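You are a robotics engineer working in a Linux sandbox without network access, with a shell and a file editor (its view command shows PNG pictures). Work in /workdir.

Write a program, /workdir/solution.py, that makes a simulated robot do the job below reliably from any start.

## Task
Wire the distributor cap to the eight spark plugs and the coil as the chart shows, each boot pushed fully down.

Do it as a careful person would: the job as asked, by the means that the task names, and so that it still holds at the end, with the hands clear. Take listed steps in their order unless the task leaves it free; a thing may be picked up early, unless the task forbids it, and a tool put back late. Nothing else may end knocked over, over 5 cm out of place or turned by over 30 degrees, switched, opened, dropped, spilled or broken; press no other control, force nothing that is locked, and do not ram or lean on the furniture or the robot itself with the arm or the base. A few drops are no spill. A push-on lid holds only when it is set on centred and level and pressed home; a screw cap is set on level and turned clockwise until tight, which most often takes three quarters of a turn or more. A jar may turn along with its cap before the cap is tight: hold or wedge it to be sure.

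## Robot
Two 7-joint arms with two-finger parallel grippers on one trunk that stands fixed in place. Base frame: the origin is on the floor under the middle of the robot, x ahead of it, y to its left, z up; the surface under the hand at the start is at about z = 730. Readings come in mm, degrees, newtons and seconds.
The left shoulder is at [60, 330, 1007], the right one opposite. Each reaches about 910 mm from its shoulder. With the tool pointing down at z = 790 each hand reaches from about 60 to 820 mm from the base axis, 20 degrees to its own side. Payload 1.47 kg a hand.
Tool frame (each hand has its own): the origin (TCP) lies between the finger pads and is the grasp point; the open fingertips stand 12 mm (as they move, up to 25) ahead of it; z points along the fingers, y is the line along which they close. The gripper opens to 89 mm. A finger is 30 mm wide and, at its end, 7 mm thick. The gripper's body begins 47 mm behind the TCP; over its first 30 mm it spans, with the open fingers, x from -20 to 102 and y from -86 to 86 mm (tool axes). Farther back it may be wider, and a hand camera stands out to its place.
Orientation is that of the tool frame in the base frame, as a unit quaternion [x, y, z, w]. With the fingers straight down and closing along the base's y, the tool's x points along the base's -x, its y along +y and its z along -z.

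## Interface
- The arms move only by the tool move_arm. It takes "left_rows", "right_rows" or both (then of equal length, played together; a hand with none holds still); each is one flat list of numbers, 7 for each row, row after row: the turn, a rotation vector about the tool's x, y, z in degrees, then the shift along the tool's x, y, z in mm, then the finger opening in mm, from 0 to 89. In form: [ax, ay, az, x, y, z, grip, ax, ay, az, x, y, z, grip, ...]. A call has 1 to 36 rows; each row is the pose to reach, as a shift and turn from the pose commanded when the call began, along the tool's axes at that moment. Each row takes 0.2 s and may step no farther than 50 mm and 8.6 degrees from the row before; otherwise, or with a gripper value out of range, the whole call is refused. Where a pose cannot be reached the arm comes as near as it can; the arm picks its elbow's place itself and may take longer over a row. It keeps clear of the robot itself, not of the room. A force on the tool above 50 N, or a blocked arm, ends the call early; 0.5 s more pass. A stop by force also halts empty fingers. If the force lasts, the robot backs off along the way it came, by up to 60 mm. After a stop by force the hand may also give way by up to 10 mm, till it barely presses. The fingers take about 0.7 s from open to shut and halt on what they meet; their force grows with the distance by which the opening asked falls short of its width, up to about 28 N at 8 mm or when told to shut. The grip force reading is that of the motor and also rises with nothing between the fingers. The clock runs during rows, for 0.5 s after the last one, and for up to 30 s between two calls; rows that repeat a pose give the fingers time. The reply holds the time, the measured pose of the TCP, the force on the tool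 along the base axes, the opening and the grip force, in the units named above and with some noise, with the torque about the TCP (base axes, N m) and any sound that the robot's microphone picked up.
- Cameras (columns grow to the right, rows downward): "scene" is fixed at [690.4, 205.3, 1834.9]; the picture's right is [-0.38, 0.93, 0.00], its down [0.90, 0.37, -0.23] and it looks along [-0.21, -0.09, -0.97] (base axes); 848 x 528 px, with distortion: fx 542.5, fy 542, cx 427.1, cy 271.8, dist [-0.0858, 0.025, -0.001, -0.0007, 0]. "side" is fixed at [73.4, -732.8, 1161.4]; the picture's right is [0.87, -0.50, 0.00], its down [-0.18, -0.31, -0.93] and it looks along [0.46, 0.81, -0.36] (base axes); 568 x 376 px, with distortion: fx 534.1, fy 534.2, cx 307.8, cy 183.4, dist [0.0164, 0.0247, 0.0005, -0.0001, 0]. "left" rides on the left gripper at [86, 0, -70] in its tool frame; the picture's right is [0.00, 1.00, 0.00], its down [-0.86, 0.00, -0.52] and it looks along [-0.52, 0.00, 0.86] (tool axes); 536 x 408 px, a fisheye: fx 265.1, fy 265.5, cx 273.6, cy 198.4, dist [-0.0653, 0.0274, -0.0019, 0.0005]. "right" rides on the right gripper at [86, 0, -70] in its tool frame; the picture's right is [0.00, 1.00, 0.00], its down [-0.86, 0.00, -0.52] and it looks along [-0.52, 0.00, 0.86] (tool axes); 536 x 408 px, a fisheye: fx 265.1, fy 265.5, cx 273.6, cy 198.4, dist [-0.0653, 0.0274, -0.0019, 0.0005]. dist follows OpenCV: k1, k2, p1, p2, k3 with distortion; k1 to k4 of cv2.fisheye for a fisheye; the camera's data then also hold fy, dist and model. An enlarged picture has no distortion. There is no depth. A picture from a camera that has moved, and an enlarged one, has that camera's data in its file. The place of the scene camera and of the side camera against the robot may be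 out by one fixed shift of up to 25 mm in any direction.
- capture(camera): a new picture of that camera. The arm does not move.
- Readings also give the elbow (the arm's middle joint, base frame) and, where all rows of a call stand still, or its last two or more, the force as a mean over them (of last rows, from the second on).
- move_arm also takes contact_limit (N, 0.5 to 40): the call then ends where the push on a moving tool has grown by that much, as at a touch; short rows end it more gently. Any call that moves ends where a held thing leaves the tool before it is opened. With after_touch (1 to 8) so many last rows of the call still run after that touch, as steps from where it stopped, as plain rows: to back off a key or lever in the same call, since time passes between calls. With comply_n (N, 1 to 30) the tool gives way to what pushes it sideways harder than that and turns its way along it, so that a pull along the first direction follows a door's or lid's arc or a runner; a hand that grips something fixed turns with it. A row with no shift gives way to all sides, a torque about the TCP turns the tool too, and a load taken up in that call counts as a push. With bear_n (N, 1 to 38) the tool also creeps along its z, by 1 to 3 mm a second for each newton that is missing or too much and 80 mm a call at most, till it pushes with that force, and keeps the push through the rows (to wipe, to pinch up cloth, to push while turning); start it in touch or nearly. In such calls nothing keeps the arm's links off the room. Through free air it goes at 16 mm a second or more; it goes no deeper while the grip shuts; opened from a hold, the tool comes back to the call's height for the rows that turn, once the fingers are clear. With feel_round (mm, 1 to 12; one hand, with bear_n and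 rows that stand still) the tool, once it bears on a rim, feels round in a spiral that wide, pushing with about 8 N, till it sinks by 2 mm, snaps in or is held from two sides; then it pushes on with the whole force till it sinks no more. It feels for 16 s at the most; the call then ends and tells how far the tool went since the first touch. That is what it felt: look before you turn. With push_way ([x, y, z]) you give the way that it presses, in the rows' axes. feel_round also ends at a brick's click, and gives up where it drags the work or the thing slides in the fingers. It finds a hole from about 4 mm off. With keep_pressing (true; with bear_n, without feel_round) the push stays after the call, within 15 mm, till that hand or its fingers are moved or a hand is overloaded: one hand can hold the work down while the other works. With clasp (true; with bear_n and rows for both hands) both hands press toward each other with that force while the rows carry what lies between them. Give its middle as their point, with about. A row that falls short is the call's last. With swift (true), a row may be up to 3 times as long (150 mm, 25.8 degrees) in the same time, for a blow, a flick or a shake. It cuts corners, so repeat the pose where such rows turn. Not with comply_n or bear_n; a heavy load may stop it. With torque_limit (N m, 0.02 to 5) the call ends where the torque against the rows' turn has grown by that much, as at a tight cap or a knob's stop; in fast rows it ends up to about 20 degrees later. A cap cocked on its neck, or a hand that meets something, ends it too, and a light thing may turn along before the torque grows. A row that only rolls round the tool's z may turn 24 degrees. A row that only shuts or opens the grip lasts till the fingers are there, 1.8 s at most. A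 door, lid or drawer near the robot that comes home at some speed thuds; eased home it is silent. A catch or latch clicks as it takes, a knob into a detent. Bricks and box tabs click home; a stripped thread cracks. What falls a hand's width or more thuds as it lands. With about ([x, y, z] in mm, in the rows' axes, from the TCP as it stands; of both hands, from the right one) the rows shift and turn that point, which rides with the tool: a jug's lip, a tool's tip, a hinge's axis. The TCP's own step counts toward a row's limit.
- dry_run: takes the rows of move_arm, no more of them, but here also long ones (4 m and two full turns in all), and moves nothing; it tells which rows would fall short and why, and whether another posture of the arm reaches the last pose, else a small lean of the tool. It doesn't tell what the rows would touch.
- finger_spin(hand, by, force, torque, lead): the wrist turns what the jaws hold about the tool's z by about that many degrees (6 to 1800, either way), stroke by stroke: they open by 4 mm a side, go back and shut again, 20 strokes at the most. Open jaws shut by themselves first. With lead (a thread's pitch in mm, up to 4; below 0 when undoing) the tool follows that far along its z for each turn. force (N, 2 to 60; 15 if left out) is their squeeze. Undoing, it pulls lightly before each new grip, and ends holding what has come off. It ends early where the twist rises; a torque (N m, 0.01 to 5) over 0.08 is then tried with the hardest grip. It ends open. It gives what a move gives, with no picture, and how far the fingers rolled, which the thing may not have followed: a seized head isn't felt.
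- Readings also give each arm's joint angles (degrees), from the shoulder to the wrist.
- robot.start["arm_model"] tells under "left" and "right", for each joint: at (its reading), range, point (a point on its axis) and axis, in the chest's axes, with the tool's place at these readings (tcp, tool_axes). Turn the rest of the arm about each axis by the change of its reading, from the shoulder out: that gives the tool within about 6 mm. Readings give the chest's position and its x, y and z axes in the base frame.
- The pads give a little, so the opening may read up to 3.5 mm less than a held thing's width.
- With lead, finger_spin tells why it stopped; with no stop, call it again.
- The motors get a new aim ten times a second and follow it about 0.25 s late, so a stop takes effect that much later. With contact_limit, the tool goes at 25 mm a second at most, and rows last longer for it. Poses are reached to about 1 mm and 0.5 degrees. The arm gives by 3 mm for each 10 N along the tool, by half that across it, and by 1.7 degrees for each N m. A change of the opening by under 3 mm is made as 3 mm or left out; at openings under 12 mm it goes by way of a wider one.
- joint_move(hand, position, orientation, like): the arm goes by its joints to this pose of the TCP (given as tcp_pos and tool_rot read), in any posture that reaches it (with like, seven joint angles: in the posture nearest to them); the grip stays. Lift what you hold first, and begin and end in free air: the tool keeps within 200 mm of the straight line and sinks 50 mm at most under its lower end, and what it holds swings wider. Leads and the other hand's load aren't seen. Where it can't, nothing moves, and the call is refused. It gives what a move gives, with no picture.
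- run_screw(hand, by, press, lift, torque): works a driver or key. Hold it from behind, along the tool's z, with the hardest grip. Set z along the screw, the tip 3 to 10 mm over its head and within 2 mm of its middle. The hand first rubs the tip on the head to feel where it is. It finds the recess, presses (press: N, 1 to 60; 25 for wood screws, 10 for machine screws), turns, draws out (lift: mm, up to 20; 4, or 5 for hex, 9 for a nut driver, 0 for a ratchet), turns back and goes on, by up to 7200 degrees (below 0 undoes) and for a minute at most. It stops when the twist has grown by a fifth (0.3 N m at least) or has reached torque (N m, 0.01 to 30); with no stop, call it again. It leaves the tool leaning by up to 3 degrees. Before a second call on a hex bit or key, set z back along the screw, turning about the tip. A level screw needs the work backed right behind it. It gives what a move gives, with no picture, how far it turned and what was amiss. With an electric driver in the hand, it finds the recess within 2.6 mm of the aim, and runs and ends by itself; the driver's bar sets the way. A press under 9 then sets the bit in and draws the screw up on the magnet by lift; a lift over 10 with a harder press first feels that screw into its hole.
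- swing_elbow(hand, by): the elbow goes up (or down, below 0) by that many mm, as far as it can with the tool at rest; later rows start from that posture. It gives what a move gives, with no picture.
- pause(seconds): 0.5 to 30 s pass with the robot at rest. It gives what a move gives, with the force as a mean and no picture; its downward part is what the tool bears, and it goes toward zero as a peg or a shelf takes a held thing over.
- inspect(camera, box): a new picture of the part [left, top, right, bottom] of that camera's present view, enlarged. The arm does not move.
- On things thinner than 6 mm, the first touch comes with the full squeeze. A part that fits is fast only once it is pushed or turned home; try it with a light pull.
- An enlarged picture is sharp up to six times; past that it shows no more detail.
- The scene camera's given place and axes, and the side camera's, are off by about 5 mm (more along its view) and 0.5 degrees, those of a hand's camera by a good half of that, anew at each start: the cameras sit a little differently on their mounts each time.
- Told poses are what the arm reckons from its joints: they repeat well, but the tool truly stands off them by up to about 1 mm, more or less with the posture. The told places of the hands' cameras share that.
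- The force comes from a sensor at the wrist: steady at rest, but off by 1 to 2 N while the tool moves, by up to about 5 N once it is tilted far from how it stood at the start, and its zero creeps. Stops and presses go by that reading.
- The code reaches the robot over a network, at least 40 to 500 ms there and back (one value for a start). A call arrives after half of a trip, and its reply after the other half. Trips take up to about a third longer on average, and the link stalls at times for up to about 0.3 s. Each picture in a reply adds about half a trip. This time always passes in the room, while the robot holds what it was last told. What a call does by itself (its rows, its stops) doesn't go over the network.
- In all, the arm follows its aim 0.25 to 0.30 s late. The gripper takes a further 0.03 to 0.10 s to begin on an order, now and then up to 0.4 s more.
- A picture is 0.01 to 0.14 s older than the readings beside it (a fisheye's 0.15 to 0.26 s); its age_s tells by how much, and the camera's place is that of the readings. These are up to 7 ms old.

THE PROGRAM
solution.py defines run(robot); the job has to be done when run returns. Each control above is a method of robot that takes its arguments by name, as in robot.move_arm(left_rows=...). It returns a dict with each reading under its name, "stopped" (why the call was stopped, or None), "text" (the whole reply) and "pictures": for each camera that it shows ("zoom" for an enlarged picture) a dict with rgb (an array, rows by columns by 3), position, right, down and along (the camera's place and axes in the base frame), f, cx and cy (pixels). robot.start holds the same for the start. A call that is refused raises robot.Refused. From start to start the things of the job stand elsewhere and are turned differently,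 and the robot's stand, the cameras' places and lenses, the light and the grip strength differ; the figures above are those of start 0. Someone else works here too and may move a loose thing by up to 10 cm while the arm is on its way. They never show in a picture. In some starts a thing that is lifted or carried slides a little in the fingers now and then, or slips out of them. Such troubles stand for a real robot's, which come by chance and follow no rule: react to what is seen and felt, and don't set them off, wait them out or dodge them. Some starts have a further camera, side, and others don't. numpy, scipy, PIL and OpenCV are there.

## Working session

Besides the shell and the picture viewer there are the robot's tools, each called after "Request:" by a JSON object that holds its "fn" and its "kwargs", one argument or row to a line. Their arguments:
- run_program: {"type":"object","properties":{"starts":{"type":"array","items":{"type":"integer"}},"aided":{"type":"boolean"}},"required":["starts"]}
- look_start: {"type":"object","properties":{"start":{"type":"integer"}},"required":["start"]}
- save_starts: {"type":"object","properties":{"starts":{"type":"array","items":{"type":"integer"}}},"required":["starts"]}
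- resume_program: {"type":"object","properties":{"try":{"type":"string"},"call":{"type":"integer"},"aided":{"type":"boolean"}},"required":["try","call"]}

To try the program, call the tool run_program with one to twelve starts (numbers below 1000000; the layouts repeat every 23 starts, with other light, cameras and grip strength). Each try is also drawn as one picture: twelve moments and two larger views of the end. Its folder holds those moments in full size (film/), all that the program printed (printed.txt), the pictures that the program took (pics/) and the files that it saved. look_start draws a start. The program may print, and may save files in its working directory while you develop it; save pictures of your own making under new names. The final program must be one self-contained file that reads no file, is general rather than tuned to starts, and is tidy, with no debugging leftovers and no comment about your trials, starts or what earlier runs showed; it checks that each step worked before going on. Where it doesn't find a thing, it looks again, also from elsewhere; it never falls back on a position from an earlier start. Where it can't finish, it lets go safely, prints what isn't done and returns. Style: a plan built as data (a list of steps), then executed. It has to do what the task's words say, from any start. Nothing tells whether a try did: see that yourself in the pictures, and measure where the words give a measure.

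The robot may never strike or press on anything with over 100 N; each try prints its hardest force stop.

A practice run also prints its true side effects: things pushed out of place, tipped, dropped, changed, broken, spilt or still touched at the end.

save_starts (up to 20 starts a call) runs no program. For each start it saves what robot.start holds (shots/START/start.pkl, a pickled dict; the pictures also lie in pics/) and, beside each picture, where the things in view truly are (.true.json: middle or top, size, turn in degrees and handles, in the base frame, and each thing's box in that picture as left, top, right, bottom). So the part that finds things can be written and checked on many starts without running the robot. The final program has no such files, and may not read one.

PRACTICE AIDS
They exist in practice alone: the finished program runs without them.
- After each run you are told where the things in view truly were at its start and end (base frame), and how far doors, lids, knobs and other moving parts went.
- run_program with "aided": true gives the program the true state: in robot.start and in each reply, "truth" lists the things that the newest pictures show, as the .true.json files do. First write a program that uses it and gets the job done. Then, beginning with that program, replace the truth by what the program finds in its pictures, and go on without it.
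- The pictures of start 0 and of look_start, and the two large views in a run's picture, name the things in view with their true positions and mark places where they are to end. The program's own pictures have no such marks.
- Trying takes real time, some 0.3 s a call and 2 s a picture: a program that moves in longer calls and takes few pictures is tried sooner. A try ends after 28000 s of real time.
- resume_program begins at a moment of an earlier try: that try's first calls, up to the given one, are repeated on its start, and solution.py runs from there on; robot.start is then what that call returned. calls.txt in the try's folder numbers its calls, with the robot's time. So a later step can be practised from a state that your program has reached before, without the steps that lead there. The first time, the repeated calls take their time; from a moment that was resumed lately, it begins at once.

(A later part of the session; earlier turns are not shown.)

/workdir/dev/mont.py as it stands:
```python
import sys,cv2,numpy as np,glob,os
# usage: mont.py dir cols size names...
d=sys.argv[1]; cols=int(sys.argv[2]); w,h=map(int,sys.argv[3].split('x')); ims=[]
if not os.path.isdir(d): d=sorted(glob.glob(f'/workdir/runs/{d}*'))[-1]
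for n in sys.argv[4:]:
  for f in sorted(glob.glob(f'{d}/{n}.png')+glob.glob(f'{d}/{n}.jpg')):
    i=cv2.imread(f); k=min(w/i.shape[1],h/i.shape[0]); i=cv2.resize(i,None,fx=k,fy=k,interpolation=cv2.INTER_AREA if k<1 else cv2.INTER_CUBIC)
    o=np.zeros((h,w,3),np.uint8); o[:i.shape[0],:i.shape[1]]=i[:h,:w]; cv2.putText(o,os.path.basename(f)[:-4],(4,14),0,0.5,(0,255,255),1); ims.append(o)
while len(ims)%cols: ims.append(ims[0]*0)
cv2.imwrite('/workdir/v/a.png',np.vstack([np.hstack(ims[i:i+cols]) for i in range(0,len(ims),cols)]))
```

```bash
cd /workdir; grep -h "INJECT" runs/017_*/log.txt /dev/null -H | sed 's/runs.017_//; s/.log.txt:.*INJECT//' | cut -c1-110; f(){ grep -A$2 -m1 "INJECT" runs/017_start$1/log.txt | grep -v "TRUTH\|look \|found\|> park\|choose_way\|  fit " | sed 's/stopped in row \([0-9]*\) ([a-z]* hand): the force on the tool/S\1/; s/  */ /g' | cut -d' ' -f5- | cut -c1-170; }; f 47 42
```

```text
start46 C ('red', 'plug 7', 'tower 7') 0.0 ['heard: thud, thud']
start46 F ('red', 'plug 2', 'tower 2') 5.7 []
start47 F ('yellow', 'coil', 'centre') 6.0 []
start47 C ('red', 'plug 5', 'tower 5') 0.0 ['heard: thud']
start48 C2 ('red', 'plug 6', 'tower 6') 0.0 ['heard: thud, thud']
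start48 E ('red', 'plug 3', 'tower 3') 0.0 []
start51 H ('red', 'plug 3', 'tower 3') 22.9 []
start51 C2 ('red', 'plug 2', 'tower 2') 0.0 ['heard: thud, thud']
start52 I ('red', 'plug 7', 'tower 7') 0.0 []
start52 A ('red', 'plug 1', 'tower 1') 0.0 ['heard: thud']
start55 G ('red', 'plug 5', 'tower 5') 3.9 []
start55 C2 ('red', 'plug 7', 'tower 7') 0.0 ['heard: thud, thud']
start57 J ('red', 'plug 7', 'tower 7') 17.3 []
start57 C2 ('red', 'plug 2', 'tower 2') 0.0 ['heard: thud, thud']
start60 I ('yellow', 'coil', 'centre') 5.9 []
start60 B ('red', 'plug 8', 'tower 8') 0.0 ['heard: thud, thud']
start61 D ('yellow', 'coil', 'centre') 0.0 []
start61 A ('red', 'plug 2', 'tower 2') 0.0 ['heard: thud']
start63 C ('red', 'plug 4', 'tower 4') 0.0 ['heard: thud, thud, thud']
start63 E ('red', 'plug 1', 'tower 1') 0.0 []
start66 C ('red', 'plug 7', 'tower 7') 0.0 ['heard: thud, thud']
start66 D ('red', 'plug 2', 'tower 2') 0.0 []
start68 I ('red', 'plug 4', 'tower 4') 0.0 []
start68 B ('red', 'plug 8', 'tower 8') 0.0 ['heard: thud, thud']
c 255 INJECT F ('yellow', 'coil', 'centre') 6.0 []
c 257 TROUBLE in centre the lead has slipped in the right hand
c 257 TROUBLE in enter the lead has slipped in the right hand
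c 257 TROUBLE in fit the lead has slipped in the right hand
c 257 TROUBLE in fit_inner the lead has slipped in the right hand
c 257 > retreat
c 258 move_arm r p[610 -18 922] q[ 28 27 -14 102 75 60 -118] F[-4 2 -2] w6.0 n10 
c 259 move_arm l p[488 37 901] q[ 12 2 24 135 -58 22 -96] F[0 0 0] w22.8 n10 
c 259 > undo_catch
c 259 > carry
c 260 move_arm l p[450 39 985] q[ 19 -14 23 138 -32 31 -116] F[ 5 -2 0] w22.8 r p[608 -26 982] q[ 27 22 -15 101 70 64 -111] F[-6 3 0] w6.0 n10 
c 261 move_arm l p[368 -18 968] q[ 18 -15 40 139 -41 38 -97] F[-2 -9 10] w23.6 r p[ 380 -127 1089] q[ 33 -26 -7 124 10 74 -62] F[ 2 8 -10] w6.0 n10 
c 261 TROUBLE in undo_catch the left arm did not arrive: it fell short
c 261 > retreat
c 261 > undo_catch
c 262 move_arm l p[371 -17 965] q[ 18 -14 41 138 -42 40 -96] F[ -2 -14 16] w23.6 r p[ 379 -126 1091] q[ 33 -26 -6 124 10 75 -62] F[ 2 14 -18] w6.0 n1 
c 262 TROUBLE in undo_catch the left arm did not arrive: it fell short
c 262 > retreat
c 262 > undo_catch
c 263 move_arm l p[372 -14 964] q[ 18 -14 40 139 -42 39 -97] F[ -3 -17 22] w24.4 r p[ 379 -127 1095] q[ 33 -26 -7 123 10 75 -62] F[ 2 17 -22] w6.0 n1 
c 264 move_arm l p[375 1 946] q[ 17 -13 39 140 -41 39 -97] F[0 0 0] w50.0 n1 
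c 265 move_arm l p[ 332 -3 1002] q[ 25 -23 37 139 -28 48 -105] F[0 0 0] w50.0 n4 
c 265 > lay_down coil
c 266 joint_move l p[ 400 430 1080] q[ 20 -28 -28 121 -13 84 -4] F[0 0 0] w50.0 n0 
c 266 > lift right
c 267 move_arm r p[ 383 -133 1129] q[ 33 -26 -8 118 10 79 -62] F[0 0 0] w6.0 n1 
c 268 move_arm r p[ 379 -247 1020] q[ 29 -14 5 126 -26 91 -49] F[0 1 0] w6.0 n10 
c 269 move_arm r p[ 379 -247 960] q[ 28 -11 5 133 -27 82 -44] F[1 1 0] w6.0 n10 
c 270 move_arm r p[ 373 -346 935] q[ 22 -19 -3 145 -34 73 -51] F[1 1 0] w6.0 n10 
c 271 move_arm r p[ 369 -420 869] q[ 14 -16 -10 154 -46 57 -51] F[0 1 0] w6.0 n10 
c 272 move_arm r p[ 369 -446 780] q[ 10 1 -14 155 -61 40 -38] F[0 1 1] w6.0 n10 
c 273 move_arm r p[ 369 -446 774] q[ 9 3 -14 155 -62 39 -37] F[1 0 3] w6.0 n7 S4 changed by as much as was asked; the 
c 274 move_arm r p[ 368 -446 773] q[ 9 3 -14 155 -62 39 -36] F[1 1 0] w23.2 n1 
c 275 move_arm r p[ 370 -405 830] q[ 14 -9 -9 155 -48 52 -44] F[0 1 0] w23.2 n4 
c 275 > pick
c 276 move_arm r p[ 400 -429 1080] q[ 3 -25 -15 122 -6 83 -10] F[0 0 0] w23.2 n18 
c 277 joint_move r p[ 400 -430 1080] q[ 20 -28 -27 122 -13 84 -4] F[0 0 0] w23.2 n0 
c 277 > survey right
c 278 move_arm r p[ 480 -499 996] q[ 26 -5 -58 118 23 69 -36] F[0 0 0] w23.2 n5 
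c 279 move_arm r p[ 480 -499 996] q[ 26 -5 -58 118 23 69 -36] F[0 0 0] w88.8 n1 
```

```bash
cd /workdir && rm -f /tmp/m/*; for s in 47 60 63 57; do for f in runs/017_start$s/z_*.jpg; do cp $f /tmp/m/${s}_$(basename $f); done; done; python3 dev/mont.py /tmp/m 3 480x370 '*'
```

```text
(no output)
```

View /workdir/v/a.png

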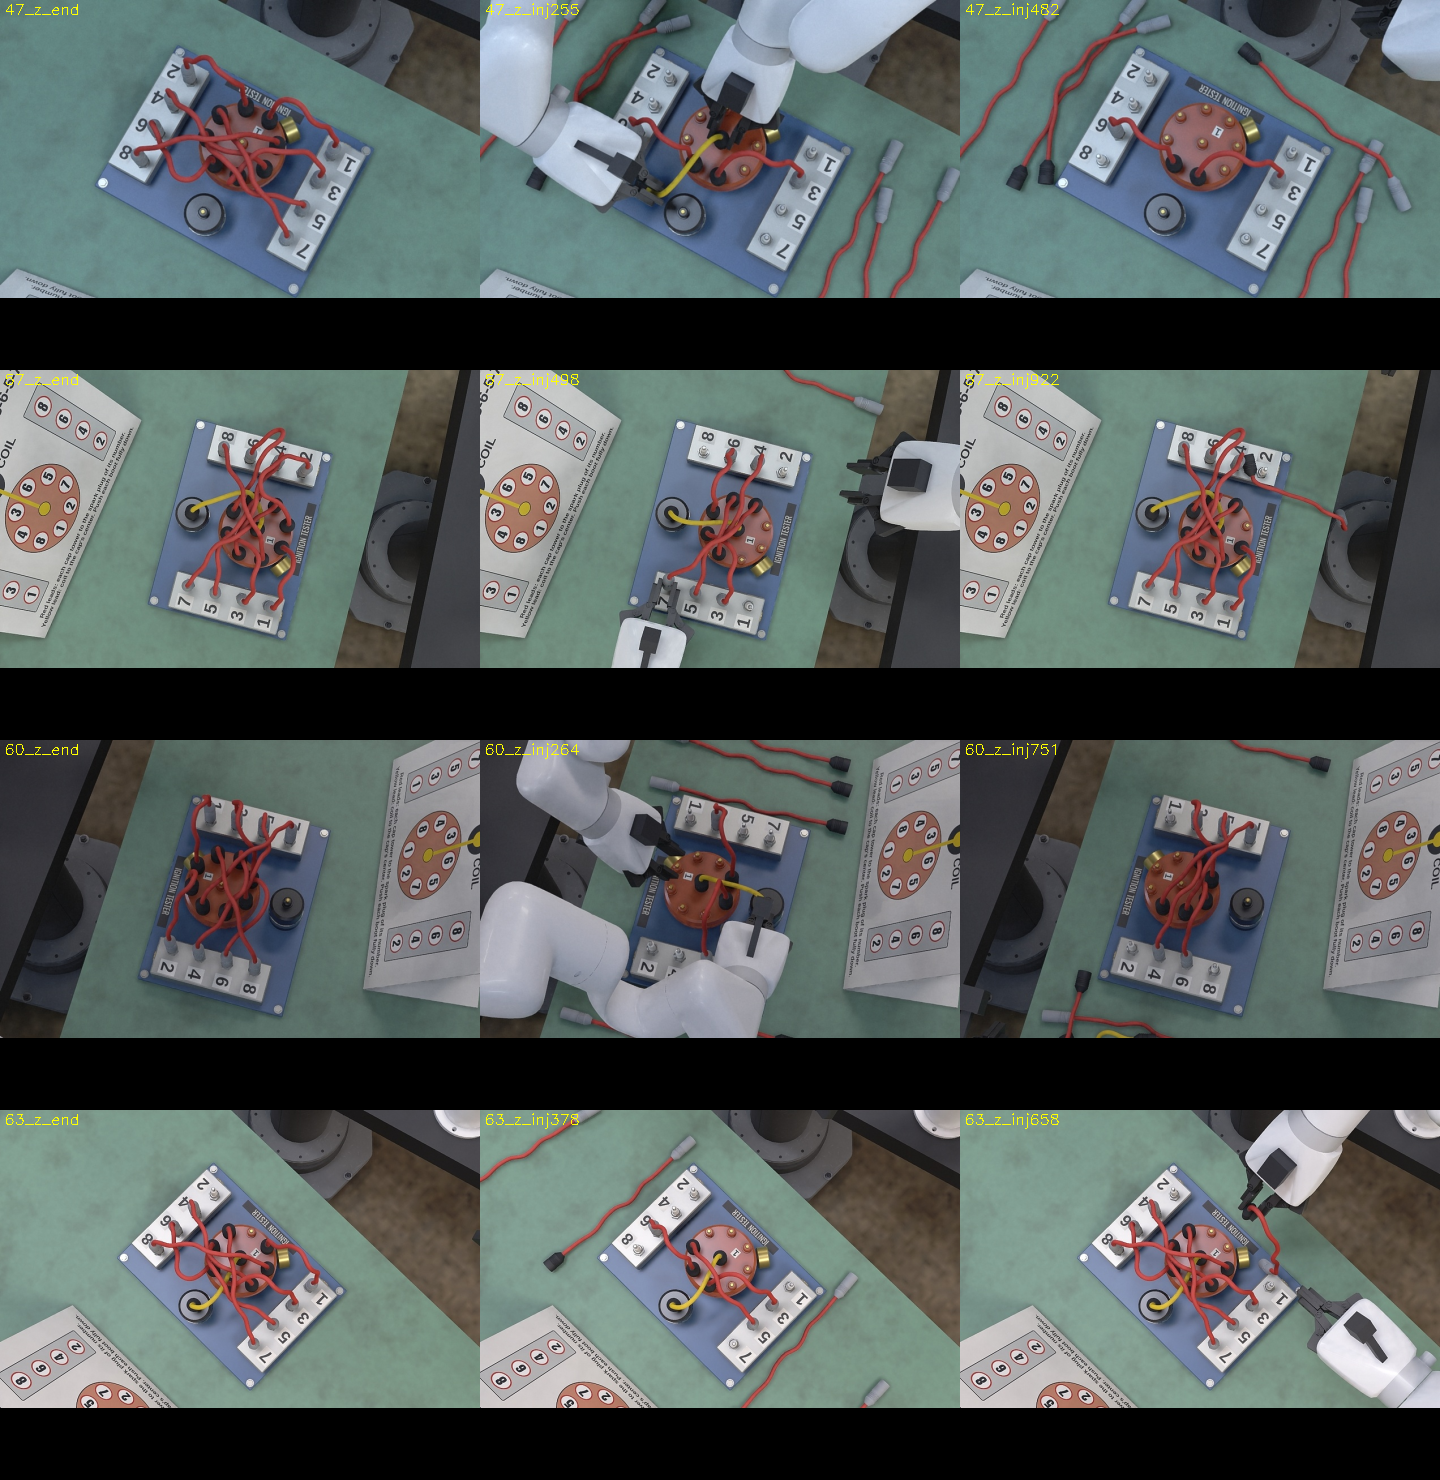

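```bash
cd /workdir && for s in 47 60; do echo == $s; grep "< watch\|> wire yellow\|> wire red plug [52]\|TROUBLE in catch\|> lay_down\|> take_\|> settle\|look.*watch\|> pull_off" runs/017_start$s/log.txt | sed 's/  */ /g; s/^ //' | awk '/wire yellow/{p=1} /wire red/{p=0} p' | cut -d' ' -f6- | sed 's/look \([0-9]*\) watch.*/\1/; s/TROUBLE in catch the//' | tr '\n' '|' | sed 's/|[0-9]*|[0-9]*|[0-9]*|[0-9]*|</ </g' | cut -c1-2300; echo; done
```

```text
== 47
> wire yellow coil centre|> take_boot|53 < watch black mid [-112.1 -54.4 217.6] ax [ 0.07 0.09 -0.99] s 0.82 True|> lay_down coil|> take_boot|65 < watch black mid [-166. -100.3 291.1] ax [-0.2 0.66 -0.72] s 0.70 True| left arm finds no free way|70 < watch black mid [-162.6 -142.9 289. ] ax [ 0.19 0.17 -0.97] s 0.44 False|> settle right|75 < watch black mid [-166.3 -140.7 292.1] ax [-0.61 0.62 -0.49] s 0.92 True| left arm finds no free way|80|81|< watch black mid [-115.7 -15.6 242.7] ax [ 0. 0. -1.] s 0.00 False|> settle right|82 < watch black mid [-169. -61.6 291.9] ax [-0.61 0.62 -0.5 ] s 0.74 True| left arm finds no free way|87 < watch black mid [-143. -100.1 291.3] ax [-0.62 0.62 -0.48] s 0.88 True| left arm finds no free way|> lay_down coil|> take_boot|97 < watch black mid [-168.6 -107.1 290.2] ax [ 0.06 0.14 -0.99] s 0.58 False|> settle right|102 < watch black mid [-170.5 -104.4 292.7] ax [-0.69 0.59 -0.43] s 0.84 True| left arm finds no free way|107 < watch black mid [-170.8 -144.7 291.8] ax [-0.67 0.59 -0.45] s 0.90 True| left arm finds no free way|112 < watch black mid [-171. -64.1 291.5] ax [-0.65 0.59 -0.48] s 0.75 True| left arm finds no free way|> lay_down coil|> wire yellow coil centre|> take_boot|210 watch left|211 watch left|212 watch left|213 watch left|214 watch left|watch black mid [-171.9 -104.2 292.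 ] ax [-0.71 0.59 -0.38] s 0.81 True|in catch the left arm finds no free way|215 watch left|216 watch left|217 watch left|218 watch left|219 watch left|watch black mid [-169.7 -144.1 292.8] ax [-0.69 0.59 -0.42] s 0.84 True|in catch the left arm finds no free way|220 watch left|221 watch left|watch black mid [-115. -16. 242.1] ax [ 0. 0. -1.] s 0.00 False|settle right|222 watch left|223 watch left|watch black mid [-115. -16. 242.1] ax [ 0. 0. -1.] s 0.00 False|in catch the hanging boot does not show clearly|224 watch left|225 watch left|226 watch left|227 watch left|228 watch left|watch black mid [-144.3 -103.5 291.2] ax [-0.65 0.59 -0.48] s 0.96 True|in catch the left arm finds no free way|lay_down coil|take_boot|234 watch left|235 watch left|236 watch left|237 watch left|238 watch left|watch black mid [-173.1 -109.9 296. ] ax [-0.73 0.52 -0.44] s 0.87 True|in catch the left arm finds no free way|239 watch left|240 watch left|241 watch left|242 

== 60
> wire yellow coil centre|> take_boot|49 < watch black mid [-112.4 -16. 216.9] ax [ 0.03 0.11 -0.99] s 0.81 True|> pull_off centre|> lay_down coil|> take_boot|61|62|< watch black mid [-116.6 -15. 241.1] ax [ 0. 0. -1.] s 0.00 False|> settle right|63|64|< watch black mid [-116.6 -15. 241.1] ax [ 0. 0. -1.] s 0.00 False| hanging boot does not show clearly|65|66|< watch black mid [-115.6 -55.2 241.3] ax [ 0. 0. -1.] s 0.00 False|> settle right|67|68|< watch black mid [-115.6 -55.2 241.3] ax [ 0. 0. -1.] s 0.00 False| hanging boot does not show clearly|69|70|< watch black mid [-115.6 25. 242. ] ax [ 0. 0. -1.] s 0.00 False|> settle right|71|72|< watch black mid [-115.6 25. 242. ] ax [ 0. 0. -1.] s 0.00 False| hanging boot does not show clearly|73|74|< watch black mid [-91.2 -16.1 242.3] ax [ 0. 0. -1.] s 0.00 False|> settle right|75|76|<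 watch black mid [-91.2 -16.1 242.3] ax [ 0. 0. -1.] s 0.00 False| hanging boot does not show clearly|> lay_down coil|> take_boot|82 < watch black mid [-172.8 -79.7 253.8] ax [-0.4 0.26 -0.88] s 0.84 True| left arm finds no free way|87 < watch black mid [-172. -119.3 255.1] ax [-0.38 0.25 -0.89] s 0.81 True| left arm finds no free way|92 < watch black mid [-170.3 -41.3 253.4] ax [-0.37 0.25 -0.89] s 0.87 True| left arm finds no free way|97 < watch black mid [-147.2 -81.3 253.9] ax [-0.38 0.27 -0.89] s 0.83 True| left arm finds no free way|> lay_down coil|wire yellow coil centre|take_boot|take_boot|take_boot|209 watch left|210 watch left|watch black mid [-116.3 -15.3 242.6] ax [ 0. 0. -1.] s 0.00 False|settle right|211 watch left|212 watch left|watch black mid [-116.3 -15.3 242.6] ax [ 0. 0. -1.] s 0.00 False|in catch the hanging boot does not show clearly|213 watch left|214 watch left|watch black mid [-115.6 -55.9 241.3] ax [ 0. 0. -1.] s 0.00 False|settle right|215 watch left|216 watch left|watch black mid [-115.6 -55.9 241.3] ax [ 0. 0. -1.] s 0.00 False|in catch the hanging boot does not show clearly|217 watch left|218 watch left|watch black mid [-115.4 24.7 241.1] ax [ 0. 0. -1.] s 0.00 False|settle right|219 watch left|220 watch left|watch black mid [-115.4 24.7 241.1] ax [ 0. 0. -1.] s 0.00 False|in catch the hanging boot does not show clearly|221 watch left|222 watch left|watch black mid [-90.7 -16.9 241.3] ax [ 0. 0. -1.] s
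```

```bash
cd /workdir && grep -n -B2 "TROUBLE in \(hang\|fit \|pick\|retreat\|catch the h\)" runs/017_start57/log.txt | grep -v "TRUTH\|^--" | sed 's/  */ /g' | cut -d' ' -f4- | cut -c1-150; grep "< watch" runs/017_start{46,48,51,52,55,57,61,63,66,68}/log.txt runs/016_start{23,42,33,36}/log.txt| python3 -c "
import sys,re
for l in sys.stdin:
    a=[float(x) for x in re.search(r'ax \[(.*?)\]',l)[1].split()]
    if a[2]>-0.96 or 'grey' in l: print(l[9:16],re.sub(' +',' ',l[l.index('watch')+5:].rstrip()))"
```

```text
2515 c 500 TROUBLE in centre injected, still held
2515 c 500 TROUBLE in enter injected, still held
2515 c 500 TROUBLE in fit injected, still held
2598 c 521 move_arm l p[572 217 858] q[ 116 -62 -118 110 24 56 -120] F[0 0 0] w0.0 n1 stopped in row 1 (left hand): the held thing left the tool; the 
2598 c 521 TROUBLE in enter the lead has slipped in the left hand
2598 c 521 TROUBLE in fit the lead has slipped in the left hand
c 566 look 106 watch left
c 566 < watch grey mid [-115.6 -121.6 233.2] ax [ 0. 0. -1.] s 0.00 False
c 566 TROUBLE in catch the hanging boot does not show clearly
c 580 look 110 watch left
c 580 < watch grey mid [-116.1 -40.8 233.8] ax [ 0. 0. -1.] s 0.00 False
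c 580 TROUBLE in catch the hanging boot does not show clearly
c 594 look 114 watch left
c 594 < watch grey mid [-90.5 -80.1 234.9] ax [ 0. 0. -1.] s 0.00 False
c 594 TROUBLE in catch the hanging boot does not show clearly
c 865 TROUBLE in centre the left arm did not arrive: it fell short
c 865 TROUBLE in enter the left arm did not arrive: it fell short
c 865 TROUBLE in fit the left arm did not arrive: it fell short
c 942 move_arm r p[322 -3 778] q[ 36 10 19 143 -51 28 111] F[0 0 0] w5.9 n1 
c 943 move_arm r p[302 -5 864] q[ 37 -6 23 145 -28 39 94] F[ 34 -5 -16] w6.5 n10 
c 943 TROUBLE in pick the right arm did not arrive: it fell short
c 943 > retreat
c 944 move_arm r p[302 -6 887] q[ 38 -10 23 144 -24 42 90] F[-2 1 1] w0.0 n10 stopped in row 7 (right hand): the force on the tool passed its limit at
c 944 TROUBLE in retreat the lead has slipped in the right hand
start46  grey mid [-95.6 15.4 229.2] ax [ 0.08 0.41 -0.91] s 0.83 True
start48  black mid [-91. -63.4 226.3] ax [ 0.02 -0.38 -0.92] s 0.09 False
start48  grey mid [-127.4 -111.1 232.8] ax [ 0.19 -0.43 -0.88] s 0.81 True
start52  grey mid [ -88. -104.8 214.8] ax [-0.34 -0.2 -0.92] s 0.28 False
start52  grey mid [-90.7 -91.9 223.9] ax [-0.26 -0.32 -0.91] s 0.58 False
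start55  black mid [-113.1 36.6 241.5] ax [-0.51 -0.16 -0.85] s 0.54 False
start57  grey mid [-115.9 -81.6 233.9] ax [ 0. 0. -1.] s 0.00 False
start57  grey mid [ -63.3 -151.2 187.7] ax [-0.48 0.16 -0.86] s 0.44 False
start57  grey mid [-115.6 -121.6 233.2] ax [ 0. 0. -1.] s 0.00 False
start57  grey mid [-115.6 -121.6 233.2] ax [ 0. 0. -1.] s 0.00 False
start57  grey mid [-116.1 -40.8 233.8] ax [ 0. 0. -1.] s 0.00 False
start57  grey mid [-116.1 -40.8 233.8] ax [ 0. 0. -1.] s 0.00 False
start57  grey mid [-90.5 -80.1 234.9] ax [ 0. 0. -1.] s 0.00 False
start57  grey mid [-90.5 -80.1 234.9] ax [ 0. 0. -1.] s 0.00 False
start57  black mid [ -58. -130.3 252.9] ax [-0.06 -0.42 -0.9 ] s 0.86 True
start61  black mid [-114. 94.9 217.1] ax [-0. 0.31 -0.95] s 0.89 True
start63  grey mid [-106.4 -215.3 233.4] ax [-0.37 -0.7 -0.61] s 0.05 False
start63  grey mid [-106.5 -195.4 228.3] ax [-0.08 -0.39 -0.92] s 0.50 False
start66  grey mid [-112.5 63.7 225.8] ax [-0.01 0.41 -0.91] s 0.82 True
start68  grey mid [-114.6 35.5 228.4] ax [ 0.02 0.35 -0.94] s 0.83 True
start42  grey mid [-125.3 59. 246.8] ax [ 0.13 0.44 -0.89] s 0.85 True
```

```bash
cd /workdir && rm -f /tmp/m/*; for n in 053 087 088 224; do cp runs/017_start47/v${n}_*.jpg /tmp/m/47_$n.jpg; done; for n in 061 062 082 083; do cp runs/017_start60/v${n}_*.jpg /tmp/m/60_$n.jpg; done; for n in 105 106 109 110; do cp runs/017_start57/v${n}_*.jpg /tmp/m/57_$n.jpg; done; cp runs/017_start47/v061_*.jpg /tmp/m/x47_061.jpg;  cp runs/017_start47/v093_*.jpg /tmp/m/x47_093.jpg; cp runs/017_start60/v057_*.jpg /tmp/m/x60_057.jpg; cp runs/017_start60/v078_*.jpg /tmp/m/x60_078.jpg; python3 dev/mont.py /tmp/m 4 360x330 '*'
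```

```text
(no output)
```

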